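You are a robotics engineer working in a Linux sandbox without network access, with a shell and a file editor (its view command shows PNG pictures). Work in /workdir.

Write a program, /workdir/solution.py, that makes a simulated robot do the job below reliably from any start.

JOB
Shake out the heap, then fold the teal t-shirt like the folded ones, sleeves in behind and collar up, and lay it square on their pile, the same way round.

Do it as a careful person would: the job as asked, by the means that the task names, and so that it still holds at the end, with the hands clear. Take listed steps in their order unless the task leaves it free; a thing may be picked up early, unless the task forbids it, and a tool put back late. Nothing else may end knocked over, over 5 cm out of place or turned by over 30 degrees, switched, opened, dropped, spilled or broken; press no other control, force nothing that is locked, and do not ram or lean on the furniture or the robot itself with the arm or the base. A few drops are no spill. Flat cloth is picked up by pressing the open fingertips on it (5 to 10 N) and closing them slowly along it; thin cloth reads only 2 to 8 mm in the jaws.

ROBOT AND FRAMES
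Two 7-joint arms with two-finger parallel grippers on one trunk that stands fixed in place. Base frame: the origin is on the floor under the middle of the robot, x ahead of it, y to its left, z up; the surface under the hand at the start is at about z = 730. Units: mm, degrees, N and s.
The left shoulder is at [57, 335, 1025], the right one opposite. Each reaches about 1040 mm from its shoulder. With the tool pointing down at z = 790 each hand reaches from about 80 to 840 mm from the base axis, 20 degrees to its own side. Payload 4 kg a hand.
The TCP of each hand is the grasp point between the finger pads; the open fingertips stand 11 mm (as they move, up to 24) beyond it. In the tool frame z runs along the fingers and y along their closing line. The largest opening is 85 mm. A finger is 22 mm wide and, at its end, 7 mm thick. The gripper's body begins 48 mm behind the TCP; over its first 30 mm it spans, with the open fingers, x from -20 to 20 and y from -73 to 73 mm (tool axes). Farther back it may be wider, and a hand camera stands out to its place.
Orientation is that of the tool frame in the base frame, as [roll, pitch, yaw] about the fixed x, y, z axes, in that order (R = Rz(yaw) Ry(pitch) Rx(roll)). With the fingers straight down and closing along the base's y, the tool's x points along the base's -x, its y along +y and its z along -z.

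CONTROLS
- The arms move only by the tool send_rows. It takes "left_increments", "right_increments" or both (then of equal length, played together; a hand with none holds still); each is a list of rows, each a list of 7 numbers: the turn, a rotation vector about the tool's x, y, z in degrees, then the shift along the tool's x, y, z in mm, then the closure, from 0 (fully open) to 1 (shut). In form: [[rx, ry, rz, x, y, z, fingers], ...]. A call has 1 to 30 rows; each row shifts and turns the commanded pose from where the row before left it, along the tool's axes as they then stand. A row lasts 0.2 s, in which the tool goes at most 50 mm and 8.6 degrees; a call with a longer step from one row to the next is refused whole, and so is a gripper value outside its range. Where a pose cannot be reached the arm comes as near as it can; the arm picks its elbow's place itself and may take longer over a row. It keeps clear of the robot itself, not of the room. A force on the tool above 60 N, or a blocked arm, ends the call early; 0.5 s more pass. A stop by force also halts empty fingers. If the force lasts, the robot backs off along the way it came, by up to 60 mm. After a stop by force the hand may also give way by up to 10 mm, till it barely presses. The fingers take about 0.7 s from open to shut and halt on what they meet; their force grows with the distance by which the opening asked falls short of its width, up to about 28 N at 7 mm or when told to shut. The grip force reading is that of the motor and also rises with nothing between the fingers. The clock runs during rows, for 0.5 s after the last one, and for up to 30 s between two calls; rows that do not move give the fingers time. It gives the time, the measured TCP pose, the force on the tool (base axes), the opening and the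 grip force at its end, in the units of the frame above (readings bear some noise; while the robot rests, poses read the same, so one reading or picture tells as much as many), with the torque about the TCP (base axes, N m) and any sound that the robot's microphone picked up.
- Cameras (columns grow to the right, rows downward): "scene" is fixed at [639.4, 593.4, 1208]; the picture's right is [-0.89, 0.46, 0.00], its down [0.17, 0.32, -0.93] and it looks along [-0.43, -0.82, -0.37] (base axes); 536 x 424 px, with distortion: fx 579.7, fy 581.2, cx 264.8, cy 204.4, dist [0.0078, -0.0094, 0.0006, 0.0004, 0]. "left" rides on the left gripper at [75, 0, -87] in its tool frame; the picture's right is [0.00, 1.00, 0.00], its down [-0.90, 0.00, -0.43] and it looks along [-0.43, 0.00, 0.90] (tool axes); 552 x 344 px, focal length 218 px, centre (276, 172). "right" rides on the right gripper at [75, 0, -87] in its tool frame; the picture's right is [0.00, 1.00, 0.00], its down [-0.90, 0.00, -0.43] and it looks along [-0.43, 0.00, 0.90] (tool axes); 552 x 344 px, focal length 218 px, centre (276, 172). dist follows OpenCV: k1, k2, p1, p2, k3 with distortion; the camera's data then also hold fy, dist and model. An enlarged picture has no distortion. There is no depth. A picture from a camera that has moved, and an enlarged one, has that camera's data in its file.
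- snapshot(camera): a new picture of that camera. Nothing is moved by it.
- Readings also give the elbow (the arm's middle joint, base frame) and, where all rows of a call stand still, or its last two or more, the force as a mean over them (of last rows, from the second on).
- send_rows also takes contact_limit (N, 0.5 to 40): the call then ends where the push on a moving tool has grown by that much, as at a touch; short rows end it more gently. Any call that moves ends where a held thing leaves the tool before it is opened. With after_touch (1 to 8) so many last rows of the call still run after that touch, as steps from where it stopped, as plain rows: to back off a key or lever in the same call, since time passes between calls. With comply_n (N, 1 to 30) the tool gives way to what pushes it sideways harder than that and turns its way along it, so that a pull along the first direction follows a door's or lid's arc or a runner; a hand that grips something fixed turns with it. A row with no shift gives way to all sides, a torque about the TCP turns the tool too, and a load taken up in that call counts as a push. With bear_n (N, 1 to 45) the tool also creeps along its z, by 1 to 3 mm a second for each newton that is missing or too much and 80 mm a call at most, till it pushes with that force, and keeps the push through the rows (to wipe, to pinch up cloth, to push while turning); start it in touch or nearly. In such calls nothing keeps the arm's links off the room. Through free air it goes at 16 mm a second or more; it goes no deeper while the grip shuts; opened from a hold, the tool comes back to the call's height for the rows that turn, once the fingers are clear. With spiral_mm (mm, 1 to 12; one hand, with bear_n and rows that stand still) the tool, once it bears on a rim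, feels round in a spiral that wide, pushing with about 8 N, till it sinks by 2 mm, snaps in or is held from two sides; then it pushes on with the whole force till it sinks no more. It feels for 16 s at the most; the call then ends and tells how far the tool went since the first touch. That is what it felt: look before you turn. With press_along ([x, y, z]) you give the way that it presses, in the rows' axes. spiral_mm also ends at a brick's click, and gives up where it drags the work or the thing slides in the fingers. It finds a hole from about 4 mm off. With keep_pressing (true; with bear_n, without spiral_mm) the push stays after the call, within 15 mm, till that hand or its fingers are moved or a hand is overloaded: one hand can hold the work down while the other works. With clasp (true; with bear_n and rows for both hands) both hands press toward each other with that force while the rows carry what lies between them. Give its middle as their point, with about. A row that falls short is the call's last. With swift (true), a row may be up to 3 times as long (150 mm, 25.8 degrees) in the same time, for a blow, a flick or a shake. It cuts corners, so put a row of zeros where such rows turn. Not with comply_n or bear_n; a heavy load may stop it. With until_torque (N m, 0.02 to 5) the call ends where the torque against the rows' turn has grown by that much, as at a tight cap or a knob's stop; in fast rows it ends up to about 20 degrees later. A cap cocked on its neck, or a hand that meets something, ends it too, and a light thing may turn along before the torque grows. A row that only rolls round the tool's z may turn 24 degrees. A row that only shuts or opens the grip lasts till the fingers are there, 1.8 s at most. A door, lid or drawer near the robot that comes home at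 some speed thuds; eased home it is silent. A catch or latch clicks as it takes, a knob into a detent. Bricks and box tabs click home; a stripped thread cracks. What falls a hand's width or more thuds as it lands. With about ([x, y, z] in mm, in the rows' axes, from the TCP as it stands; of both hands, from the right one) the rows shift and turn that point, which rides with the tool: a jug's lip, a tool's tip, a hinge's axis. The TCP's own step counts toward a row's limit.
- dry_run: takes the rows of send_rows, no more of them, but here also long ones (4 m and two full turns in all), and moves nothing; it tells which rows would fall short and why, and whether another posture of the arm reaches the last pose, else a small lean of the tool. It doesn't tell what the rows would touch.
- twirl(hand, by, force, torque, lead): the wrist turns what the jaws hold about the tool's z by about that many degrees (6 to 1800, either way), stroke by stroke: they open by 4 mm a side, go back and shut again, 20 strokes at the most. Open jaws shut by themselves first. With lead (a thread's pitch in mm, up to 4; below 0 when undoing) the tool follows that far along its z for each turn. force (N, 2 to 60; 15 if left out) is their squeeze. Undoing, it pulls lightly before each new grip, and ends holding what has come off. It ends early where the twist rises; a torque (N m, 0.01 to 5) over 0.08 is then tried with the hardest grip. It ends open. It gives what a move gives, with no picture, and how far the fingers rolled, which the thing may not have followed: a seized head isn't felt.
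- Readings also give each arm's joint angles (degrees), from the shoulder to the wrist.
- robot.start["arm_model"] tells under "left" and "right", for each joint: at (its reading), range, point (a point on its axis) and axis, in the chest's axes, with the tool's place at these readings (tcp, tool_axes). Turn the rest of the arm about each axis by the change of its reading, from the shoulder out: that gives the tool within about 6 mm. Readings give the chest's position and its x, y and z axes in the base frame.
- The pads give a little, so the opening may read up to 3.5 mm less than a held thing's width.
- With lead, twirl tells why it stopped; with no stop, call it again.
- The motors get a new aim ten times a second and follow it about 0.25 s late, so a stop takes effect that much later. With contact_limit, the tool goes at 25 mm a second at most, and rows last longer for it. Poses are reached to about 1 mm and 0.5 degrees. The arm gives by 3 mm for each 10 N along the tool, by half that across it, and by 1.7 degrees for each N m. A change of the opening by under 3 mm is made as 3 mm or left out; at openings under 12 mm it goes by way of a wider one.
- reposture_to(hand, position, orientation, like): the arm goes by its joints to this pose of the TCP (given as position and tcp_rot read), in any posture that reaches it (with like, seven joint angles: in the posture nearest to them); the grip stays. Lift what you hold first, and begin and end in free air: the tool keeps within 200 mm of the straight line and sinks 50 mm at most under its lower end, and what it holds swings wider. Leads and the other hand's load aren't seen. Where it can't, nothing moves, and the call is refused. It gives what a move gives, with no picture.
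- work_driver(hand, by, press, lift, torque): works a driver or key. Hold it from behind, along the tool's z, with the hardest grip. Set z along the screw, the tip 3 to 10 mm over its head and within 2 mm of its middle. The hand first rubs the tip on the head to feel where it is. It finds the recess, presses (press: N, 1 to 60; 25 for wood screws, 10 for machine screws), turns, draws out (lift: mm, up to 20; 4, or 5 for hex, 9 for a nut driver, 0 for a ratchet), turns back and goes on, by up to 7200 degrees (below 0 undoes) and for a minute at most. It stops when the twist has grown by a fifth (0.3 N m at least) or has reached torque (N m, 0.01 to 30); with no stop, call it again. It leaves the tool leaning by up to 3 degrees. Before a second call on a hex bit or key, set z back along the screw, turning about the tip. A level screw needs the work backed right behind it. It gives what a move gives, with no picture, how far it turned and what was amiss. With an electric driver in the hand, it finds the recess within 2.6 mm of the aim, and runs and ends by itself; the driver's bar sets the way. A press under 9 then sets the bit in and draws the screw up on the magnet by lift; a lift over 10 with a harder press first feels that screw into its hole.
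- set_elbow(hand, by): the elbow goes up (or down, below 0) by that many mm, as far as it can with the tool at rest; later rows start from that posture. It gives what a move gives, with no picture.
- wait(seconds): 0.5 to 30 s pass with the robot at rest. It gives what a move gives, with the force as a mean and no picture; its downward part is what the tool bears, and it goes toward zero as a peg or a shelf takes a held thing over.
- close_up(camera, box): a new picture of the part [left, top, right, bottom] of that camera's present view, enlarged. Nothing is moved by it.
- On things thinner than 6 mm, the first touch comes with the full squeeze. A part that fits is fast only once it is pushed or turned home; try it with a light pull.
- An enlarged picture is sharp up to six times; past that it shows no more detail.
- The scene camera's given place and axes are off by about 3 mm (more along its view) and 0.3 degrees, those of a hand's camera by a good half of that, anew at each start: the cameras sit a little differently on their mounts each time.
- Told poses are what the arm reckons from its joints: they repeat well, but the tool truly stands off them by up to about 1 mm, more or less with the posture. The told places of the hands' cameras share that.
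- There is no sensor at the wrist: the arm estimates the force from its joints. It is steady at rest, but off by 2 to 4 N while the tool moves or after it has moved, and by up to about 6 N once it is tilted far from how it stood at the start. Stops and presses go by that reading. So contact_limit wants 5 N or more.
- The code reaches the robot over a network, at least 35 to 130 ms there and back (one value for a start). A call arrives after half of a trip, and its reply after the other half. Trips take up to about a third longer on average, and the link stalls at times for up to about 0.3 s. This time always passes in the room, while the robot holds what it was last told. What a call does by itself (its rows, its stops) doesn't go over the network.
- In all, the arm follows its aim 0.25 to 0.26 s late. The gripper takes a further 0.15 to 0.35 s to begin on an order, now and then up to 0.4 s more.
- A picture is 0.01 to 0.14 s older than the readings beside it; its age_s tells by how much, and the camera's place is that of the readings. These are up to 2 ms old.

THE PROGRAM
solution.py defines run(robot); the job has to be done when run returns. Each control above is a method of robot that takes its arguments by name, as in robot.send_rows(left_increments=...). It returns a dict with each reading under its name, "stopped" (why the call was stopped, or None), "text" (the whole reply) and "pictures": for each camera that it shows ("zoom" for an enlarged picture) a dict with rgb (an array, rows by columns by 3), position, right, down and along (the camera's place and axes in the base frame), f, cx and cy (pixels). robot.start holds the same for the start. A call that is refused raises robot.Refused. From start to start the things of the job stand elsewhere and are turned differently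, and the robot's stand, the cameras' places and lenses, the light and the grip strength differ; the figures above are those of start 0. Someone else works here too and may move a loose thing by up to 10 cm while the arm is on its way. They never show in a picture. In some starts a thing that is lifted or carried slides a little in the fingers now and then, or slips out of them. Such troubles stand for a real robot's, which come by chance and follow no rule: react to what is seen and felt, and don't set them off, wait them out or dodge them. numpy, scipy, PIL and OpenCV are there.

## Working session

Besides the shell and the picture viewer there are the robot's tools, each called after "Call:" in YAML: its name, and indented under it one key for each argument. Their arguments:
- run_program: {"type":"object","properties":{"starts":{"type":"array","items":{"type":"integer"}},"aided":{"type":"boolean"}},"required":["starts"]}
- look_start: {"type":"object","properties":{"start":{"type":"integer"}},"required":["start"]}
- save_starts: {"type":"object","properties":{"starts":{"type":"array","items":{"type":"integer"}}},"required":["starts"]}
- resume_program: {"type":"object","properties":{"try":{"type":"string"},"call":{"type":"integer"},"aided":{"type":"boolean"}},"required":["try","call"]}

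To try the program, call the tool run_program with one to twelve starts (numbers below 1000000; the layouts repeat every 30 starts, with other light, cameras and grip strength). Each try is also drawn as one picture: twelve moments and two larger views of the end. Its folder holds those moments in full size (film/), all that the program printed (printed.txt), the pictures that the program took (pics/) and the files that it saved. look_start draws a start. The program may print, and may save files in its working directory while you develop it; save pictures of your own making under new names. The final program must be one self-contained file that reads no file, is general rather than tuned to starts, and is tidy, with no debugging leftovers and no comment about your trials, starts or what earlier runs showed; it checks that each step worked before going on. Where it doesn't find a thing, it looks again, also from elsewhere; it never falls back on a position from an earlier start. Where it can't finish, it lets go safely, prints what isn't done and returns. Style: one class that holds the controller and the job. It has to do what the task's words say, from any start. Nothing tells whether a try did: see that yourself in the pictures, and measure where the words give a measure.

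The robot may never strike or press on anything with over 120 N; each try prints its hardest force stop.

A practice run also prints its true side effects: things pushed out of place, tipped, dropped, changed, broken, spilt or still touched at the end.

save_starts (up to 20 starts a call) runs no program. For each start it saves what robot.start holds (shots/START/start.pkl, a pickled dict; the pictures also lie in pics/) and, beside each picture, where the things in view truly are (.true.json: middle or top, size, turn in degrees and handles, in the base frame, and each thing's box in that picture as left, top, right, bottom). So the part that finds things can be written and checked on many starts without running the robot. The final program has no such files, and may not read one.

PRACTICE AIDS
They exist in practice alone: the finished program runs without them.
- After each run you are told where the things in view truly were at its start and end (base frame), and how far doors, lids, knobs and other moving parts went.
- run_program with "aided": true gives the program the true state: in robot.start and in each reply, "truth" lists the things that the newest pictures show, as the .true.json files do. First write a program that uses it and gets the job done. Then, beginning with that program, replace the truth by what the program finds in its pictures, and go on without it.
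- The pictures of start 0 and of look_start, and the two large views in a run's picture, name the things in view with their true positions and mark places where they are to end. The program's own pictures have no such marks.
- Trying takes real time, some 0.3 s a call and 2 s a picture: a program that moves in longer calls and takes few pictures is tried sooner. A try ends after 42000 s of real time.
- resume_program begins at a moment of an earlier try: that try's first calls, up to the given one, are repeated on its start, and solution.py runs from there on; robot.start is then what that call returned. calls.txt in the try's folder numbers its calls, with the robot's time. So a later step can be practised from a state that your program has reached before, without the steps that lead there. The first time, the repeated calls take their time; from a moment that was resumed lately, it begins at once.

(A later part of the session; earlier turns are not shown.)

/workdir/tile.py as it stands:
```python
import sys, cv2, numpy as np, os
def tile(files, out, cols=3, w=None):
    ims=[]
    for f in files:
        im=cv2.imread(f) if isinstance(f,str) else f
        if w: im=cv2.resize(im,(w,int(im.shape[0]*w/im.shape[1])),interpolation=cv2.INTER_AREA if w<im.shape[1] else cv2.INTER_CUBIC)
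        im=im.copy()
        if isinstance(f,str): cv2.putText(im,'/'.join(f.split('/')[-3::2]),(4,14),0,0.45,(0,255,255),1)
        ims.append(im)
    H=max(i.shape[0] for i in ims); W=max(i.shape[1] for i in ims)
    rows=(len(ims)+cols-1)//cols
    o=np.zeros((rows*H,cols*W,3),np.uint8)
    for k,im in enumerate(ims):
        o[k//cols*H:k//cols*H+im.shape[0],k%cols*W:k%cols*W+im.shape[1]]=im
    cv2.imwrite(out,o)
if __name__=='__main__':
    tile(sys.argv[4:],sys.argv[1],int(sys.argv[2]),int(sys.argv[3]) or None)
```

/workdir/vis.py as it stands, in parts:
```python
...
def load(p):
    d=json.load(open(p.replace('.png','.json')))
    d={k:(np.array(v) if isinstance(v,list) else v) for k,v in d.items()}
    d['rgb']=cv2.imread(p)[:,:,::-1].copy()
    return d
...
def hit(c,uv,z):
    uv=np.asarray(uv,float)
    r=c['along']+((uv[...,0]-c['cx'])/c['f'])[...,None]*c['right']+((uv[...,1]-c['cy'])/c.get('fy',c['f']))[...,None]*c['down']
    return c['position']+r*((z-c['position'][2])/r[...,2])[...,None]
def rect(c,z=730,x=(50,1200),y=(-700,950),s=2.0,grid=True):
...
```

View /workdir/tmp/a.png

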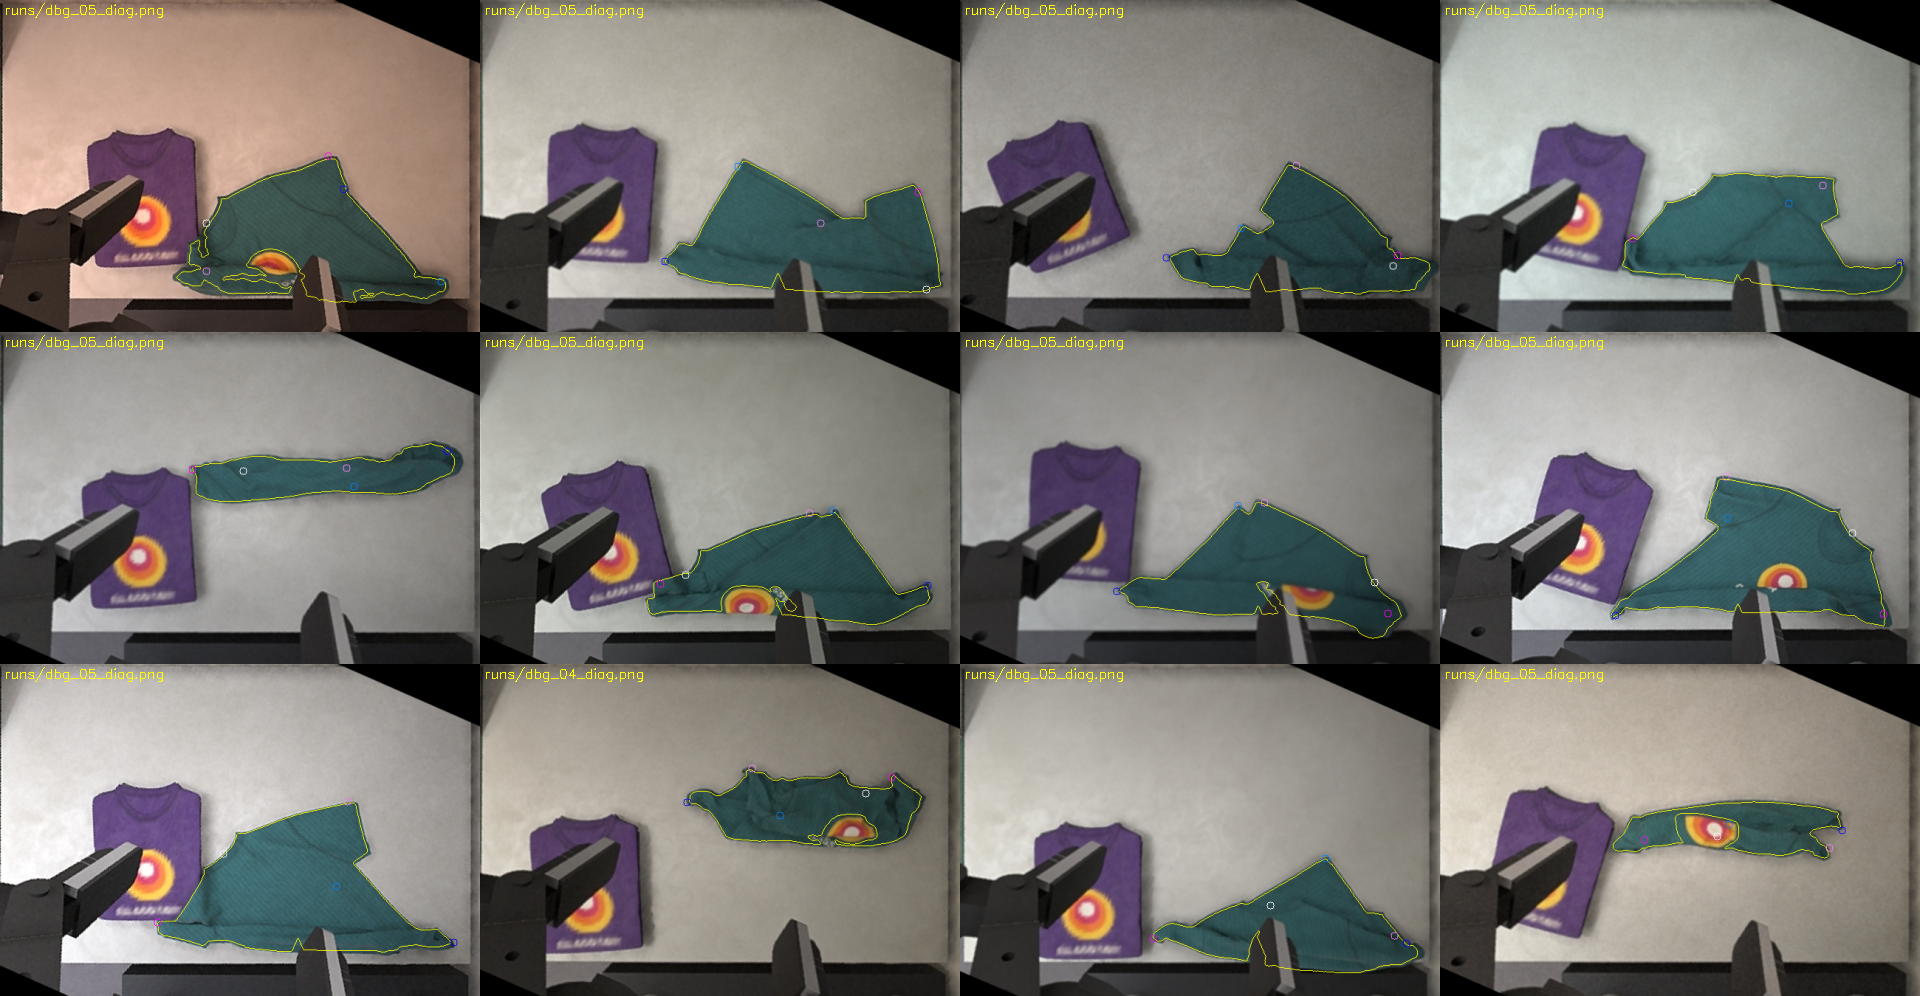

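```bash
cd /workdir; python3 - <<'E'
from vis import *; from tile import tile
import glob
ims=[]
for s in (0,12,5,15):
    f=sorted(glob.glob(f'runs/006_start{s}/pics/*_right.png'))[-1]
    c=load(f); im=rect(c,733,(150,680),(-480,420),1.0)
    z=load(sorted(glob.glob(f'runs/006_start{s}/pics/*_zoom.png'))[0]); iz=rect(z,733,(150,680),(-480,420),1.0)
    m=rect(dict(z,rgb=np.full_like(z['rgb'],255)),733,(150,680),(-480,420),1.0,False)>254
    im[m]=iz[m]
    ims.append(np.clip(im*1.5,0,255).astype('u1'))
tile(ims,'tmp/a.png',2)
E
python3 tile.py tmp/b.png 6 320 $(for s in 0 12 10 22 1 6 2 5 15 19 3 9; do ls runs/006_start$s/dbg_*laid.png; done)
```

```text
(no output)
```

View /workdir/tmp/a.png

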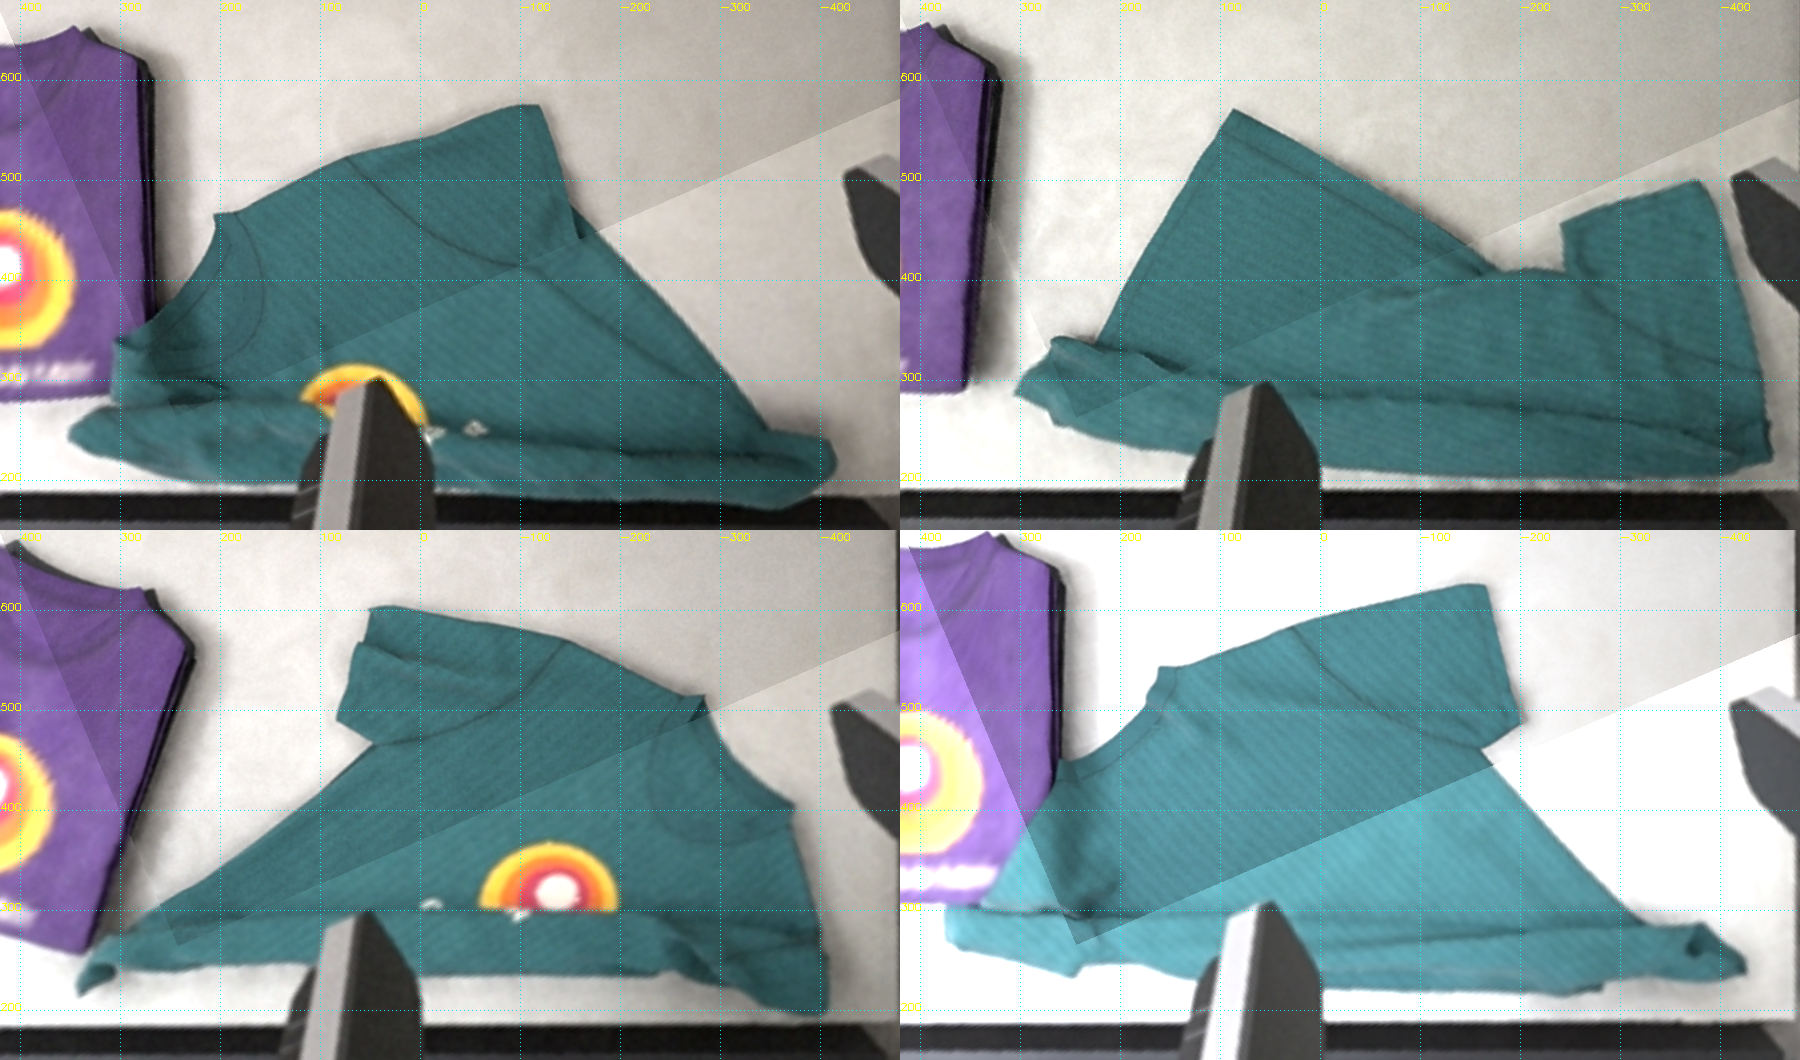

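View /workdir/tmp/b.png

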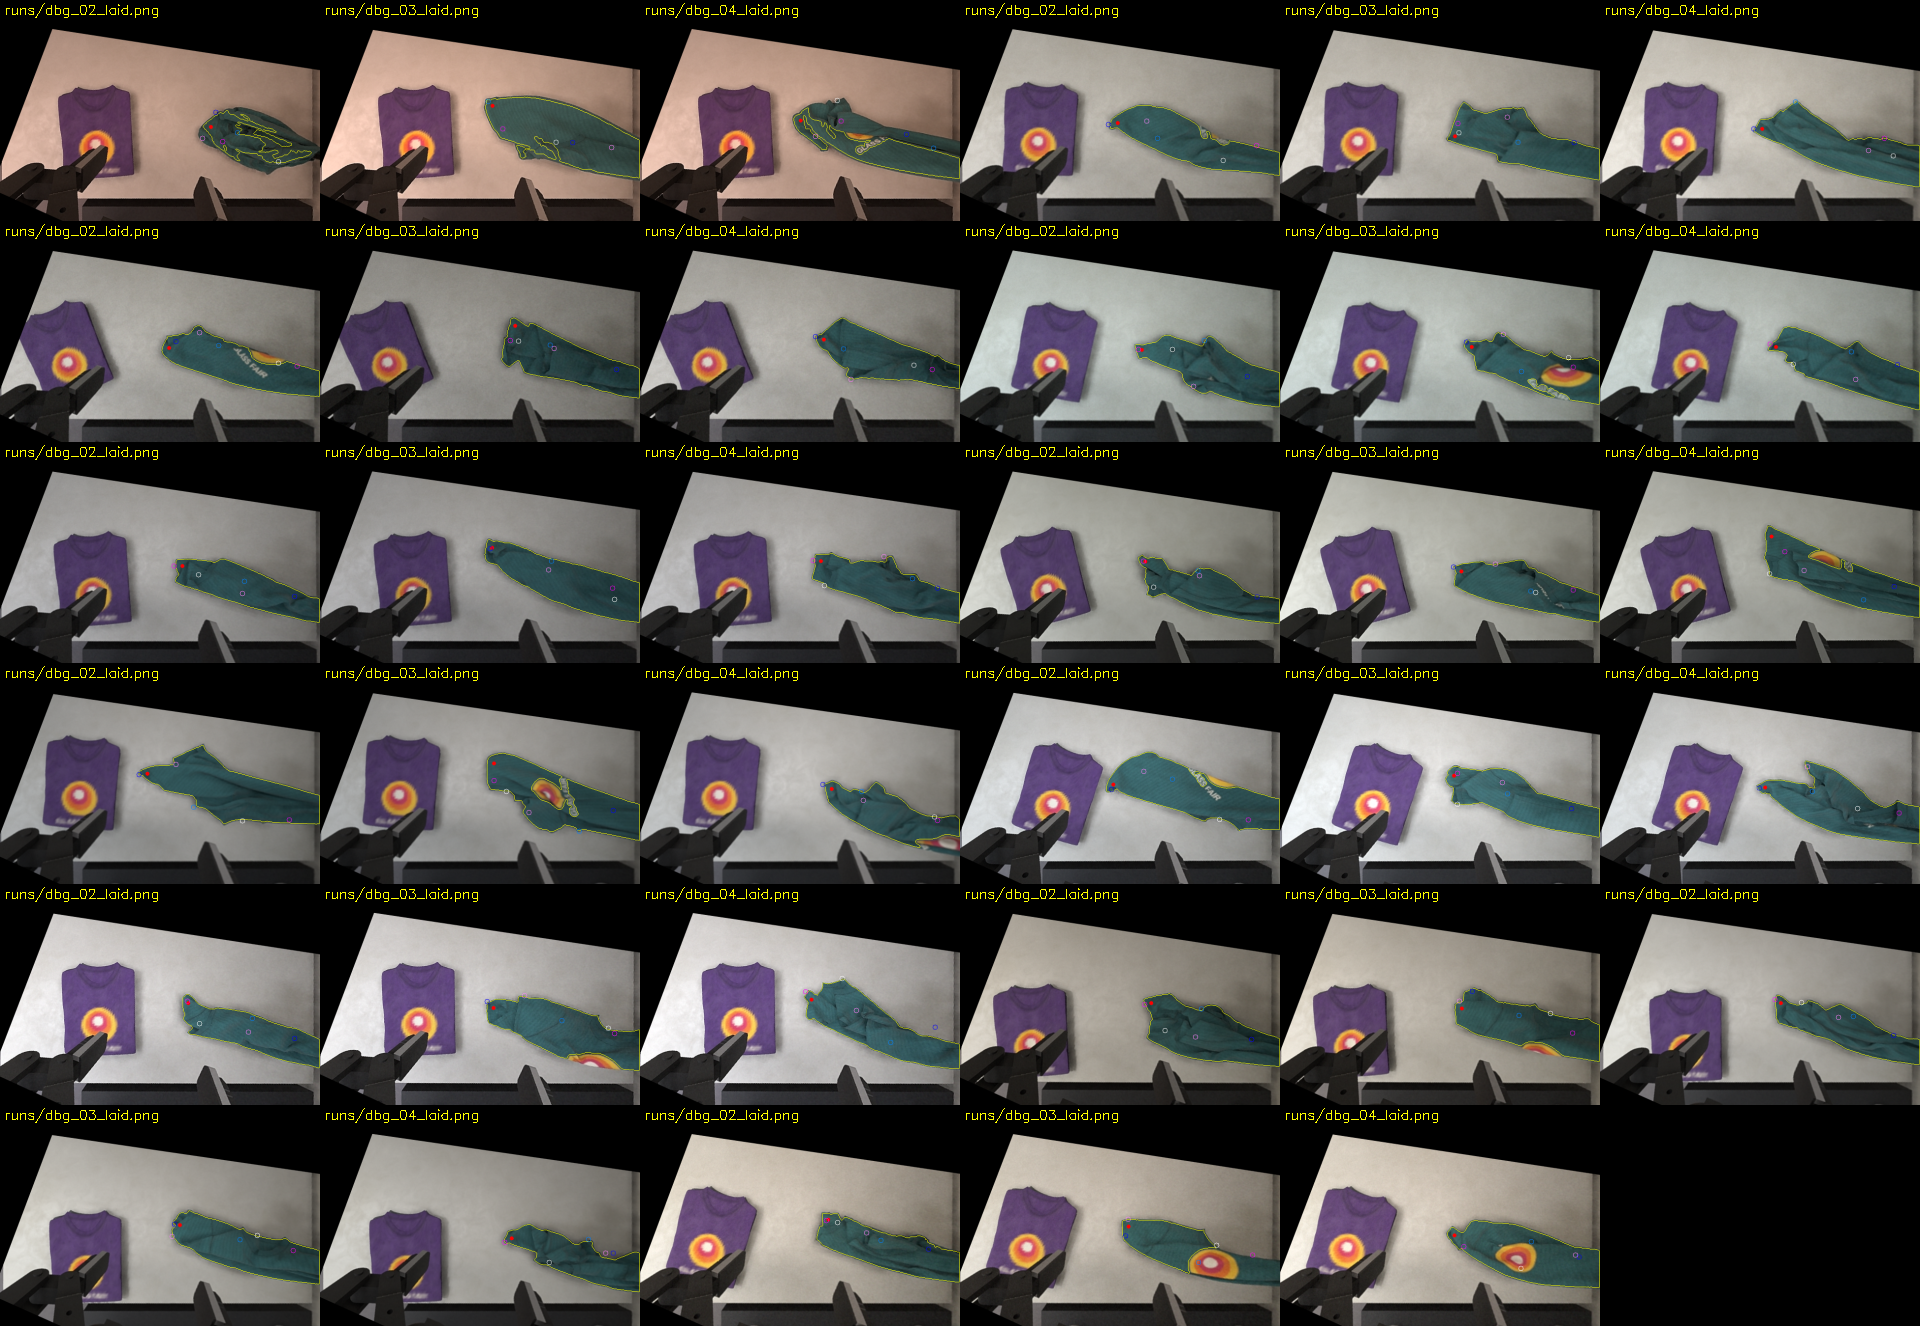

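```bash
cd /workdir; python3 - <<'E'
from vis import *; from tile import tile
import glob, json
from scipy import ndimage
np.set_printoptions(suppress=True,precision=1)
def feats(c):
    rgb=cv2.GaussianBlur(c['rgb'].astype('f4'),(0,0),0.6)
    o=(rgb[...,0]-rgb[...,2])/(rgb[...,0]+rgb[...,2]+20)>0.35
    l,n=ndimage.label(o); best=None
    for k in range(1,n+1):
        m=ndimage.binary_fill_holes(l==k)
        if m.sum()<300: continue
        v,u=np.nonzero(m); p=hit(c,np.c_[u+.5,v+.5],760).mean(0)
        if 250<p[1]<650 and u.min()>2 and u.max()<549 and v.min()>1 and v.max()<203: return u+.5,v+.5
for s in (0,12,10,22,2,15):
    rays=[]
    for f in sorted(glob.glob(f'runs/006_start{s}/pics/*.png')+glob.glob(f'runs/005_start{s}/pics/*.png')+glob.glob(f'runs/004_start{s}/pics/*.png')):
        if 'scene' in f or 'zoom' in f: continue
        c=load(f); r=feats(c)
        if r is None: continue
        H=hit(c,np.c_[r[0],r[1]],760); w=np.linalg.norm(H-c['position'],axis=1)**3; q=(H*w[:,None]).sum(0)/w.sum()
        d=q-c['position']; rays.append((c['position'],d/np.linalg.norm(d)))
    A=sum(np.eye(3)-np.outer(d,d) for p,d in rays); b=sum((np.eye(3)-np.outer(d,d))@p for p,d in rays)
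    X=np.linalg.solve(A,b); print(s,len(rays),X,[round(float(np.linalg.norm(np.cross(X-p,d))),1) for p,d in rays])
c=load('runs/004_start0/pics/004_zoom.png'); im=rect(c,765,(240,690),(200,600),0.5)
def px(p): return (int((600-p[1])/0.5),int((690-p[0])/0.5))
for cen,yaw,col in (((466,400),-86,(0,255,0)),((482,408),-89,(0,0,255))):
    a=np.radians(yaw); e=np.array([np.cos(a),np.sin(a)]); n=np.array([-e[1],e[0]])
    cv2.polylines(im,[np.array([px(np.array(cen)+i*143*e+j*186*n) for i,j in ((1,1),(1,-1),(-1,-1),(-1,1))])],True,col,1)
c=load('runs/005_start0/pics/007_right.png'); im2=rect(c,765,(240,690),(200,600),0.5)
tile([im,im2],'tmp/a.png',2)
E
```

```text
0 8 [401.5 399.7 762.4] [1.7, 0.9, 2.3, 4.1, 1.7, 1.7, 2.9, 2.8]
12 2 [413.2 478.5 750.1] [1.5, 1.5]
10 2 [407.3 535.6 722.3] [0.8, 0.8]
22 3 [415.7 426.1 755.6] [1.5, 1.3, 0.4]
2 4 [445.4 465.9 761. ] [3.2, 3.2, 3.3, 3.0]
15 3 [424.3 385.7 779.9] [2.1, 3.1, 4.3]
```

View /workdir/tmp/a.png

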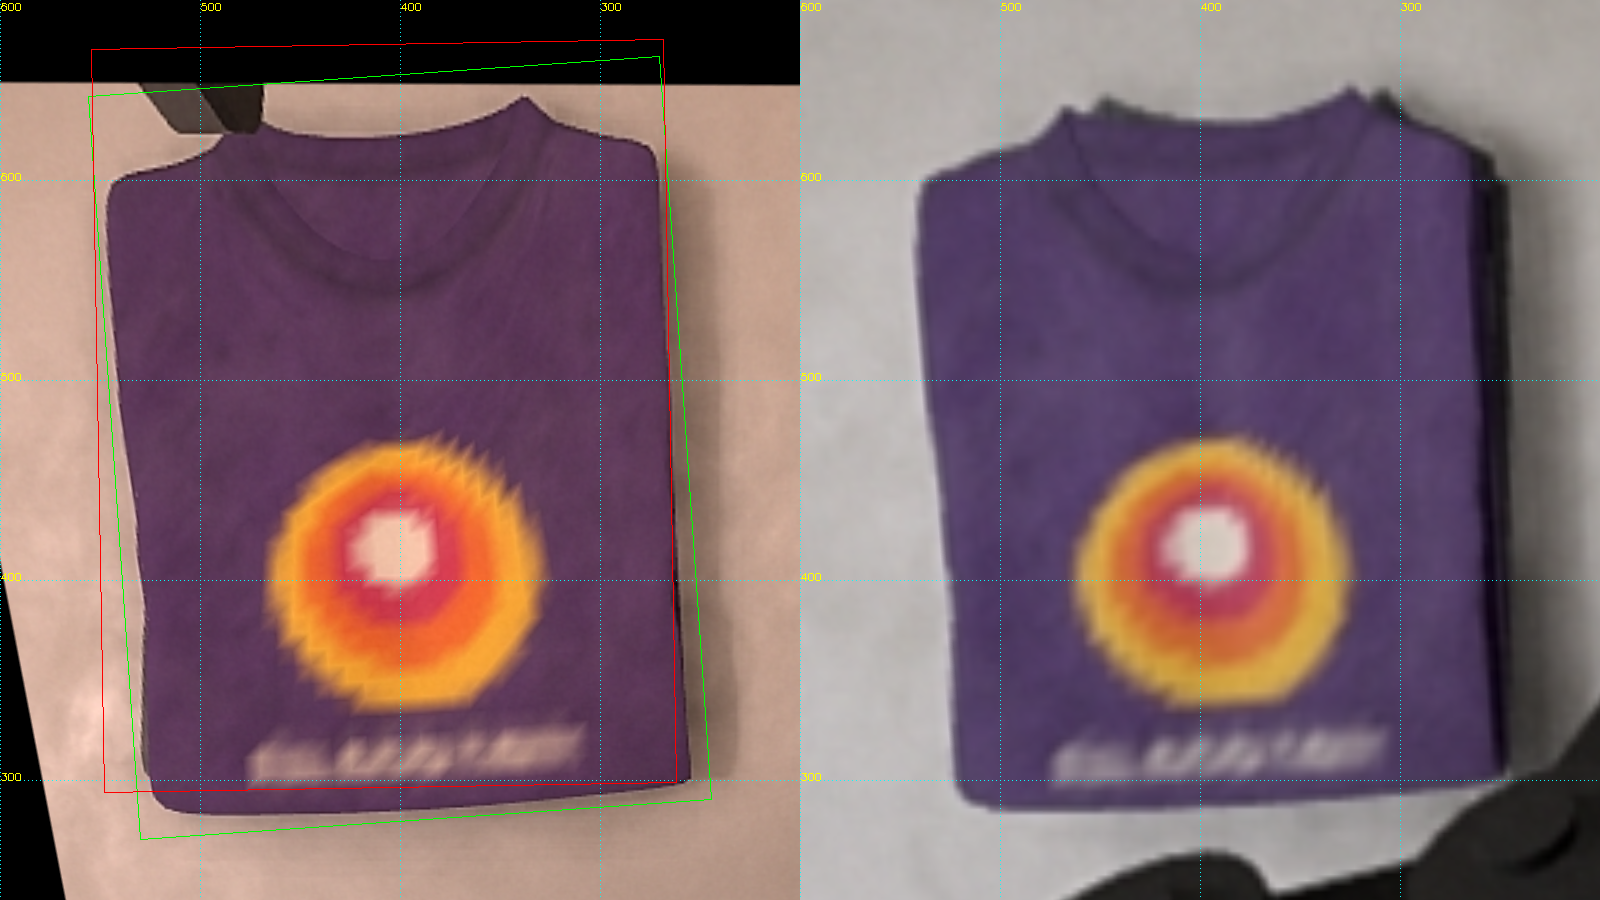

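```bash
cd /workdir && ls && cat core.py && cat e3.py
```

```text
base.py
core.py
e1.py
e2.py
e3.py
kin.py
mk.sh
mock0.py
pics
runs
shots
solution.py
start0
tile.py
tmp
vis.py
import time
import numpy as np
import cv2
from scipy import ndimage
from scipy.spatial.transform import Rotation as Rot

HANDS = ("left", "right")
SHOULDER = {"left": np.array([57.0, 335.0, 1025.0]), "right": np.array([57.0, -335.0, 1025.0])}
UPPER_ARM, FOREARM, HAND = 421.0, 314.0, 310.0
DOWN = np.diag([-1.0, 1.0, -1.0])
TABLE = 730.0
MAP_X, MAP_Y, CELL = (100.0, 1000.0), (-500.0, 800.0), 2.0


class Core:
    def __init__(self, robot):
        self.robot = robot
        self.state = robot.start
        self.t0 = time.time()
        self.truth = None
        self.n = 0
        self.aim = {h: self.read_pose(h) for h in HANDS}
        xs = np.arange(MAP_X[0], MAP_X[1], CELL)
        ys = np.arange(MAP_Y[0], MAP_Y[1], CELL)
        self.grid = np.stack(np.meshgrid(xs, ys, indexing="ij"), -1)

    def log(self, *a):
        r = self.state
        print(f"[{time.time()-self.t0:6.0f} c{r['clock']:6.1f}]", *a, "|", *[
            f"{h[0]} {r[h+'_position']} F{r[h+'_wrist_force']} w{r[h+'_grip_width']} g{r[h+'_finger_force']}" for h in HANDS], r.get('stopped') or '')
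        for l in r['text'].split('\n'):
            if not l.startswith(('left_', 'right_', 'chest', 'clock')) and 'allow' not in l:
                print('     !!', l)

    def note(self, r):
        for t in r.get('truth') or []:
            if 'own_corners' in t:
                self.truth = t

    # ---- arms
    def position(self, hand):
        return np.array(self.state[hand + "_position"], float)

    def rotation(self, hand):
        return Rot.from_euler("xyz", self.state[hand + "_tcp_rot"], degrees=True).as_matrix()

    @staticmethod
    def azimuth(hand, p):
        return np.degrees(np.arctan2(p[1] - SHOULDER[hand][1], p[0] - SHOULDER[hand][0]))

    def read_pose(self, hand):
        p = self.position(hand)
        x = self.rotation(hand)[:, 0]
        yaw = np.degrees(np.arctan2(x[1], x[0]))
        near = self.azimuth(hand, p) + self.state[hand + "_joint angles"][6] * (-1 if hand == "left" else 1)
        yaw += 360 * np.round((near - yaw) / 360)
        return np.array([*p, yaw, 0.0, 0.0, 0.0])

    @staticmethod
    def least_lean(hand, p):
        r = np.hypot(*(p[:2] - SHOULDER[hand][:2]))
        lean = np.arange(0.0, 130.0, 0.25)
        out = r - HAND * np.sin(np.radians(lean))
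        up = p[2] - SHOULDER[hand][2] + HAND * np.cos(np.radians(lean))
        d = np.hypot(out, up)
        bend = np.arccos(np.clip((FOREARM ** 2 + d ** 2 - UPPER_ARM ** 2) / (2 * FOREARM * d), -1, 1))
        wrist = np.degrees(np.arctan2(up, out) - bend) - lean + 90
        excess = np.maximum(d - 715, 0) + 3 * np.maximum(wrist - 105, 0)
        return lean[np.argmin(excess)]

    def frame(self, hand, pose):
        az = self.azimuth(hand, pose)
        lean = max(pose[4], self.least_lean(hand, pose[:3]))
        R = Rot.from_euler("ZXYZ"[0:1], az, degrees=True) * Rot.from_euler("XYZ", [pose[5], -lean, pose[3] - az + 180], degrees=True)
        return R.as_matrix() @ DOWN

    def pose(self, hand, p=None, yaw=None, lean=0.0, side=0.0, grip=None):
        q = self.aim[hand].copy()
        if p is not None:
            q[:3] = p
        if yaw is not None:
            q[3] = self.azimuth(hand, q) if yaw == "arm" else yaw
        q[4], q[5] = lean, side
        if grip is not None:
            q[6] = grip
        return q

    def play(self, samples, **options):
        count = len(next(iter(samples.values())))
        for first in range(0, count, 30):
            rows = {}
            for hand, poses in samples.items():
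                p, R = self.position(hand), self.rotation(hand)
                rows[hand + "_increments"] = out = []
                for q in poses[first:first + 30]:
                    S = self.frame(hand, q)
                    out.append([float(v) for v in (*Rot.from_matrix(R.T @ S).as_rotvec(degrees=True), *(R.T @ (q[:3] - p)), np.clip(q[6], 0, 1))])
                    p, R = q[:3], S
                self.aim[hand] = q.copy()
            self.state = self.robot.send_rows(**rows, **options)
            self.note(self.state)
            if self.state["stopped"]:
                for hand in samples:
                    self.aim[hand][:3] = self.position(hand)
                break
        return self.state["stopped"]

    def sample(self, paths, speed, least=1):
        legs = max(len(p) for p in paths.values())
        u = np.linspace(0, legs, 24 * legs + 1)
        dense, cost = {}, np.full(len(u) - 1, 1e-4)
        turn = min(22.0, max(7.0, speed / 30))
        for hand, path in paths.items():
            start = self.aim[hand].copy()
            start[:3] = self.position(hand)
            keys = np.array([start] + list(path) + [path[-1]] * (legs - len(path)))
            dense[hand] = q = np.stack([np.interp(u, np.arange(legs + 1), k) for k in keys.T], 1)
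            R = Rot.from_matrix([self.frame(hand, v) for v in q])
            cost = np.maximum(cost, np.degrees((R[:-1].inv() * R[1:]).magnitude()) / turn)
            cost = np.maximum(cost, np.linalg.norm(np.diff(q[:, :3], axis=0), axis=1) / (speed * 0.2))
            cost = np.maximum(cost, np.abs(np.diff(q[:, 6])) / 0.35)
        total = np.r_[0, np.cumsum(cost)]
        count = max(least, int(np.ceil(total[-1] + 1)))
        steps = np.ones(count)
        steps[[0, -1]] = 0.5
        at = np.cumsum(steps) / steps.sum() * total[-1]
        return {h: np.stack([np.interp(at, total, k) for k in q.T], 1) for h, q in dense.items()}

    def move(self, speed=500.0, least=1, options=None, tag='', **paths):
        paths = {h: p if isinstance(p, list) else [p] for h, p in paths.items()}
        options = dict(options or {})
        if speed > 225:
            options["swift"] = True
        stopped = self.play(self.sample(paths, speed, least), **options)
        self.log("move", tag)
        return stopped

    # ---- cameras
    def picture(self, camera):
        r = self.robot.snapshot(camera=camera)
        self.note(r)
        return r["pictures"][camera]

    @staticmethod
    def project(pic, points):
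        d = points - pic["position"]
        depth = np.maximum(d @ pic["along"], 1e-3)
        return np.stack([pic["cx"] + pic["f"] * (d @ pic["right"]) / depth - 0.5,
                         pic["cy"] + pic["f"] * (d @ pic["down"]) / depth - 0.5], -1).astype(np.float32)

    @staticmethod
    def teal(rgb):
        c = cv2.GaussianBlur(rgb.astype(np.float32), (0, 0), 0.7) + 6
        return (np.minimum(c[..., 1], c[..., 2] * 1.15) - c[..., 0]) / (c[..., 1] + c[..., 0])

    def on_plane(self, pic, image, z, border=0.0):
        uv = self.project(pic, np.dstack([self.grid, np.full(self.grid.shape[:2], z)]))
        return cv2.remap(image, uv, None, cv2.INTER_LINEAR, borderValue=border)

    @staticmethod
    def free_view():
        m = np.ones((344, 552), np.float32)
        side = np.array([(0, 335), (55, 272), (112, 262), (140, 240), (178, 200), (207, 200), (207, 240), (182, 300), (190, 312), (276, 305), (276, 344), (0, 344)])
        cv2.fillPoly(m, [side, side * [-1, 1] + [555, 0]], 0)
        return m

    def silhouette(self, pics, z):
        seen = np.zeros(self.grid.shape[:2], bool)
        cloth = np.ones_like(seen)
        for pic in pics:
            ok = self.on_plane(pic, self.free_view(), z) > 0.99
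            t = self.on_plane(pic, self.teal(pic["rgb"]), z) > 0.11
            rgb = pic["rgb"].astype(np.float32)
            t |= self.on_plane(pic, (rgb[..., 0] - rgb[..., 2]) / (rgb[..., 0] + rgb[..., 2] + 20), z) > 0.3
            cloth &= t | ~ok
            seen |= ok
        cloth = ndimage.binary_opening(cloth & seen, iterations=1)
        labels, n = ndimage.label(cloth)
        t = sum(self.on_plane(p, self.teal(p["rgb"]), z) > 0.11 for p in pics)
        best = 1 + np.argmax(ndimage.sum(t, labels, range(1, n + 1)))
        return ndimage.binary_fill_holes(labels == best)

    def dump(self, name, pic, mask, points=(), z=TABLE + 5):
        im = self.on_plane(pic, pic["rgb"], z)[:, :, ::-1].copy()
        cs, _ = cv2.findContours(mask.astype(np.uint8), cv2.RETR_LIST, cv2.CHAIN_APPROX_NONE)
        cv2.drawContours(im, cs, -1, (0, 255, 255), 1)
        for p in points:
            cv2.circle(im, (int((p[1] - MAP_Y[0]) / CELL), int((p[0] - MAP_X[0]) / CELL)), 4, (0, 0, 255), -1)
        if self.truth:
            for k, p in enumerate(self.truth['own_corners'] + [self.truth['neck']]):
                cv2.circle(im, (int((p[1] - MAP_Y[0]) / CELL), int((p[0] - MAP_X[0]) / CELL)), 5, [(255, 0, 0), (255, 128, 0), (255, 0, 255), (255, 128, 255), (255, 255, 255)][k], 1)
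        self.n += 1
        cv2.imwrite(f"dbg_{self.n:02d}_{name}.png", im[::-1, ::-1])
        if self.truth:
            print('   truth', name, self.truth['own_corners'], self.truth['neck'], self.truth['lies_open'])


class Exp(Core):
    def closing_yaw(self, hand, p, direction):
        az = self.azimuth(hand, p)
        if self.least_lean(hand, np.array([*p[:2], TABLE + 60])) > 0:
            return az
        yaw = np.degrees(np.arctan2(direction[1], direction[0])) + 90
        return az + (yaw - az + 90) % 180 - 90

    def pinch(self, hand, p, direction, width, force, clear=120):
        yaw = self.closing_yaw(hand, p, direction)
        g = 1 - width / 85
        lean = self.least_lean(hand, np.array([*p[:2], TABLE + 60]))
        here = self.position(hand)
        path = [self.pose(hand, [*p[:2], TABLE + clear + 60], yaw, lean, grip=g), self.pose(hand, [*p[:2], TABLE + 50], yaw, lean, grip=g)]
        self.move(**{hand: path}, tag='above')
        self.move(**{hand: self.pose(hand, [*p[:2], TABLE + (32 if width < 70 else 22)], yaw, lean)}, speed=100, tag='near')
        q = self.aim[hand].copy()
        q[:3] = self.position(hand)
        self.play({hand: np.array([q] * 4)}, bear_n=force)
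        self.log('pressed')
        q[:3] = self.position(hand)
        s = np.array([q] * 8)
        s[:, 6] = np.minimum(1, np.linspace(g, 1 + (1 - g) / 7, 9)[1:])
        self.play({hand: s}, bear_n=force)
        self.log('closed')

    def job(self):
        v = int(abs(self.state['left_position'][0]) * 10) % 3
        width = (85, 60, 40)[v]
        print('variant', v, width)
        R, L = 'right', 'left'
        self.move(left=self.pose(L, [420, 180, 1200], 'arm', 20), right=self.pose(R, [420, -180, 1200], 'arm', 20))
        pics = [self.picture(h) for h in HANDS]
        mask = self.silhouette(pics, TABLE + 10)
        pts = self.grid[mask]
        c = pts.mean(0)
        tip = pts[np.argmax(np.linalg.norm(pts - c, axis=1))]
        d = (tip - c) / np.linalg.norm(tip - c)
        p = pts[np.linalg.norm(pts - tip, axis=1) < 55].mean(0)
        self.dump('heap', pics[0], mask, [p])
        side = self.pose(L, [470, 520, 1080], 'arm', 15, -50)
        self.move(left=side)
        A = np.array([540.0, 110.0])
        B = np.array([380.0, -390.0])
        u = (A - B) / np.linalg.norm(A - B)
        for it in range(3):
            self.pinch(R, p, [-d[1], d[0]], width, 8)
            self.move(right=[self.pose(R, [*p, 900]), self.pose(R, [*A, 1350], 'arm'), self.pose(R, [*A, 1640], 'arm')], left=side, speed=400, tag='lift')
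            q = self.aim[R]
            s = np.array([q] * 8)
            s[:, 1] += [-60, -60, 30, 30, -60, -60, 0, 0]
            s[:, 2] += [-50, -50, 0, 0, -50, -50, 0, 0]
            self.play({R: s}, swift=True)
            self.log('shaken')
            pic = self.picture(L)
            self.picture('scene')
            print('   truth hang', self.truth)
            low = min(k[2] for k in self.truth['own_corners'] + self.truth['corners'])
            length = 1640 - low
            z0 = min(1640, TABLE + length + 20)
            z1 = max(TABLE + 100, z0 - 470)
            print('length', length)
            self.move(right=[self.pose(R, [*A, z0], 'arm'), self.pose(R, [*B, z1], 'arm')],
                      left=self.pose(L, [450, 230, 1150], 'arm', 20, -10), speed=300, tag='lay')
            pic = self.picture(L)
            mask = self.silhouette([pic], TABLE + 5)
            pts = self.grid[mask]
            tip = pts[np.argmax(pts @ u)]
            p = pts[np.linalg.norm(pts - tip, axis=1) < 55].mean(0)
            d = u
            self.dump('laid', pic, mask, [p])
            if it == 2 or (it == 1 and length > 780):
                break
            self.move(right=self.pose(R, grip=0.3), left=side, tag='release')
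        self.pinch(L, p, [-d[1], d[0]], width, 8)
        span = length - 90
        self.move(left=[self.pose(L, [*p, 900]), self.pose(L, [560, span - 340, 1350], 'arm')],
                  right=[self.pose(R), self.pose(R, [560, -340, 1350], 'arm')], speed=350, tag='both up')
        self.move(right=self.pose(R, [560, -420, 1350]), speed=100, options=dict(contact_limit=6), tag='stretch')
        self.picture('scene')
        print('   truth span', np.linalg.norm(self.position(L) - self.position(R)), self.truth)
        yl, yr = self.position(L)[1] - 8, self.position(R)[1] + 8
        self.move(left=[self.pose(L, [800, yl, 1290], 'arm'), self.pose(L, [260, yl, 830], 0)],
                  right=[self.pose(R, [800, yr, 1290], 'arm'), self.pose(R, [260, yr, 830], 0)], speed=300, tag='lay both')
        self.move(left=self.pose(L, grip=0.3), right=self.pose(R, grip=0.3), tag='open')
        self.move(left=self.pose(L, [480, 150, 1330], 'arm', 25, grip=0), right=self.pose(R, [480, -150, 1330], 'arm', 25, grip=0))
        pics = [self.picture(h) for h in HANDS]
        self.dump('diag', pics[0], self.silhouette(pics, TABLE + 5))
        for box in ([138, 20, 414, 192], [200, 60, 338, 146]):
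            self.robot.close_up(camera=R, box=box)


def run(robot):
    Exp(robot).job()
```

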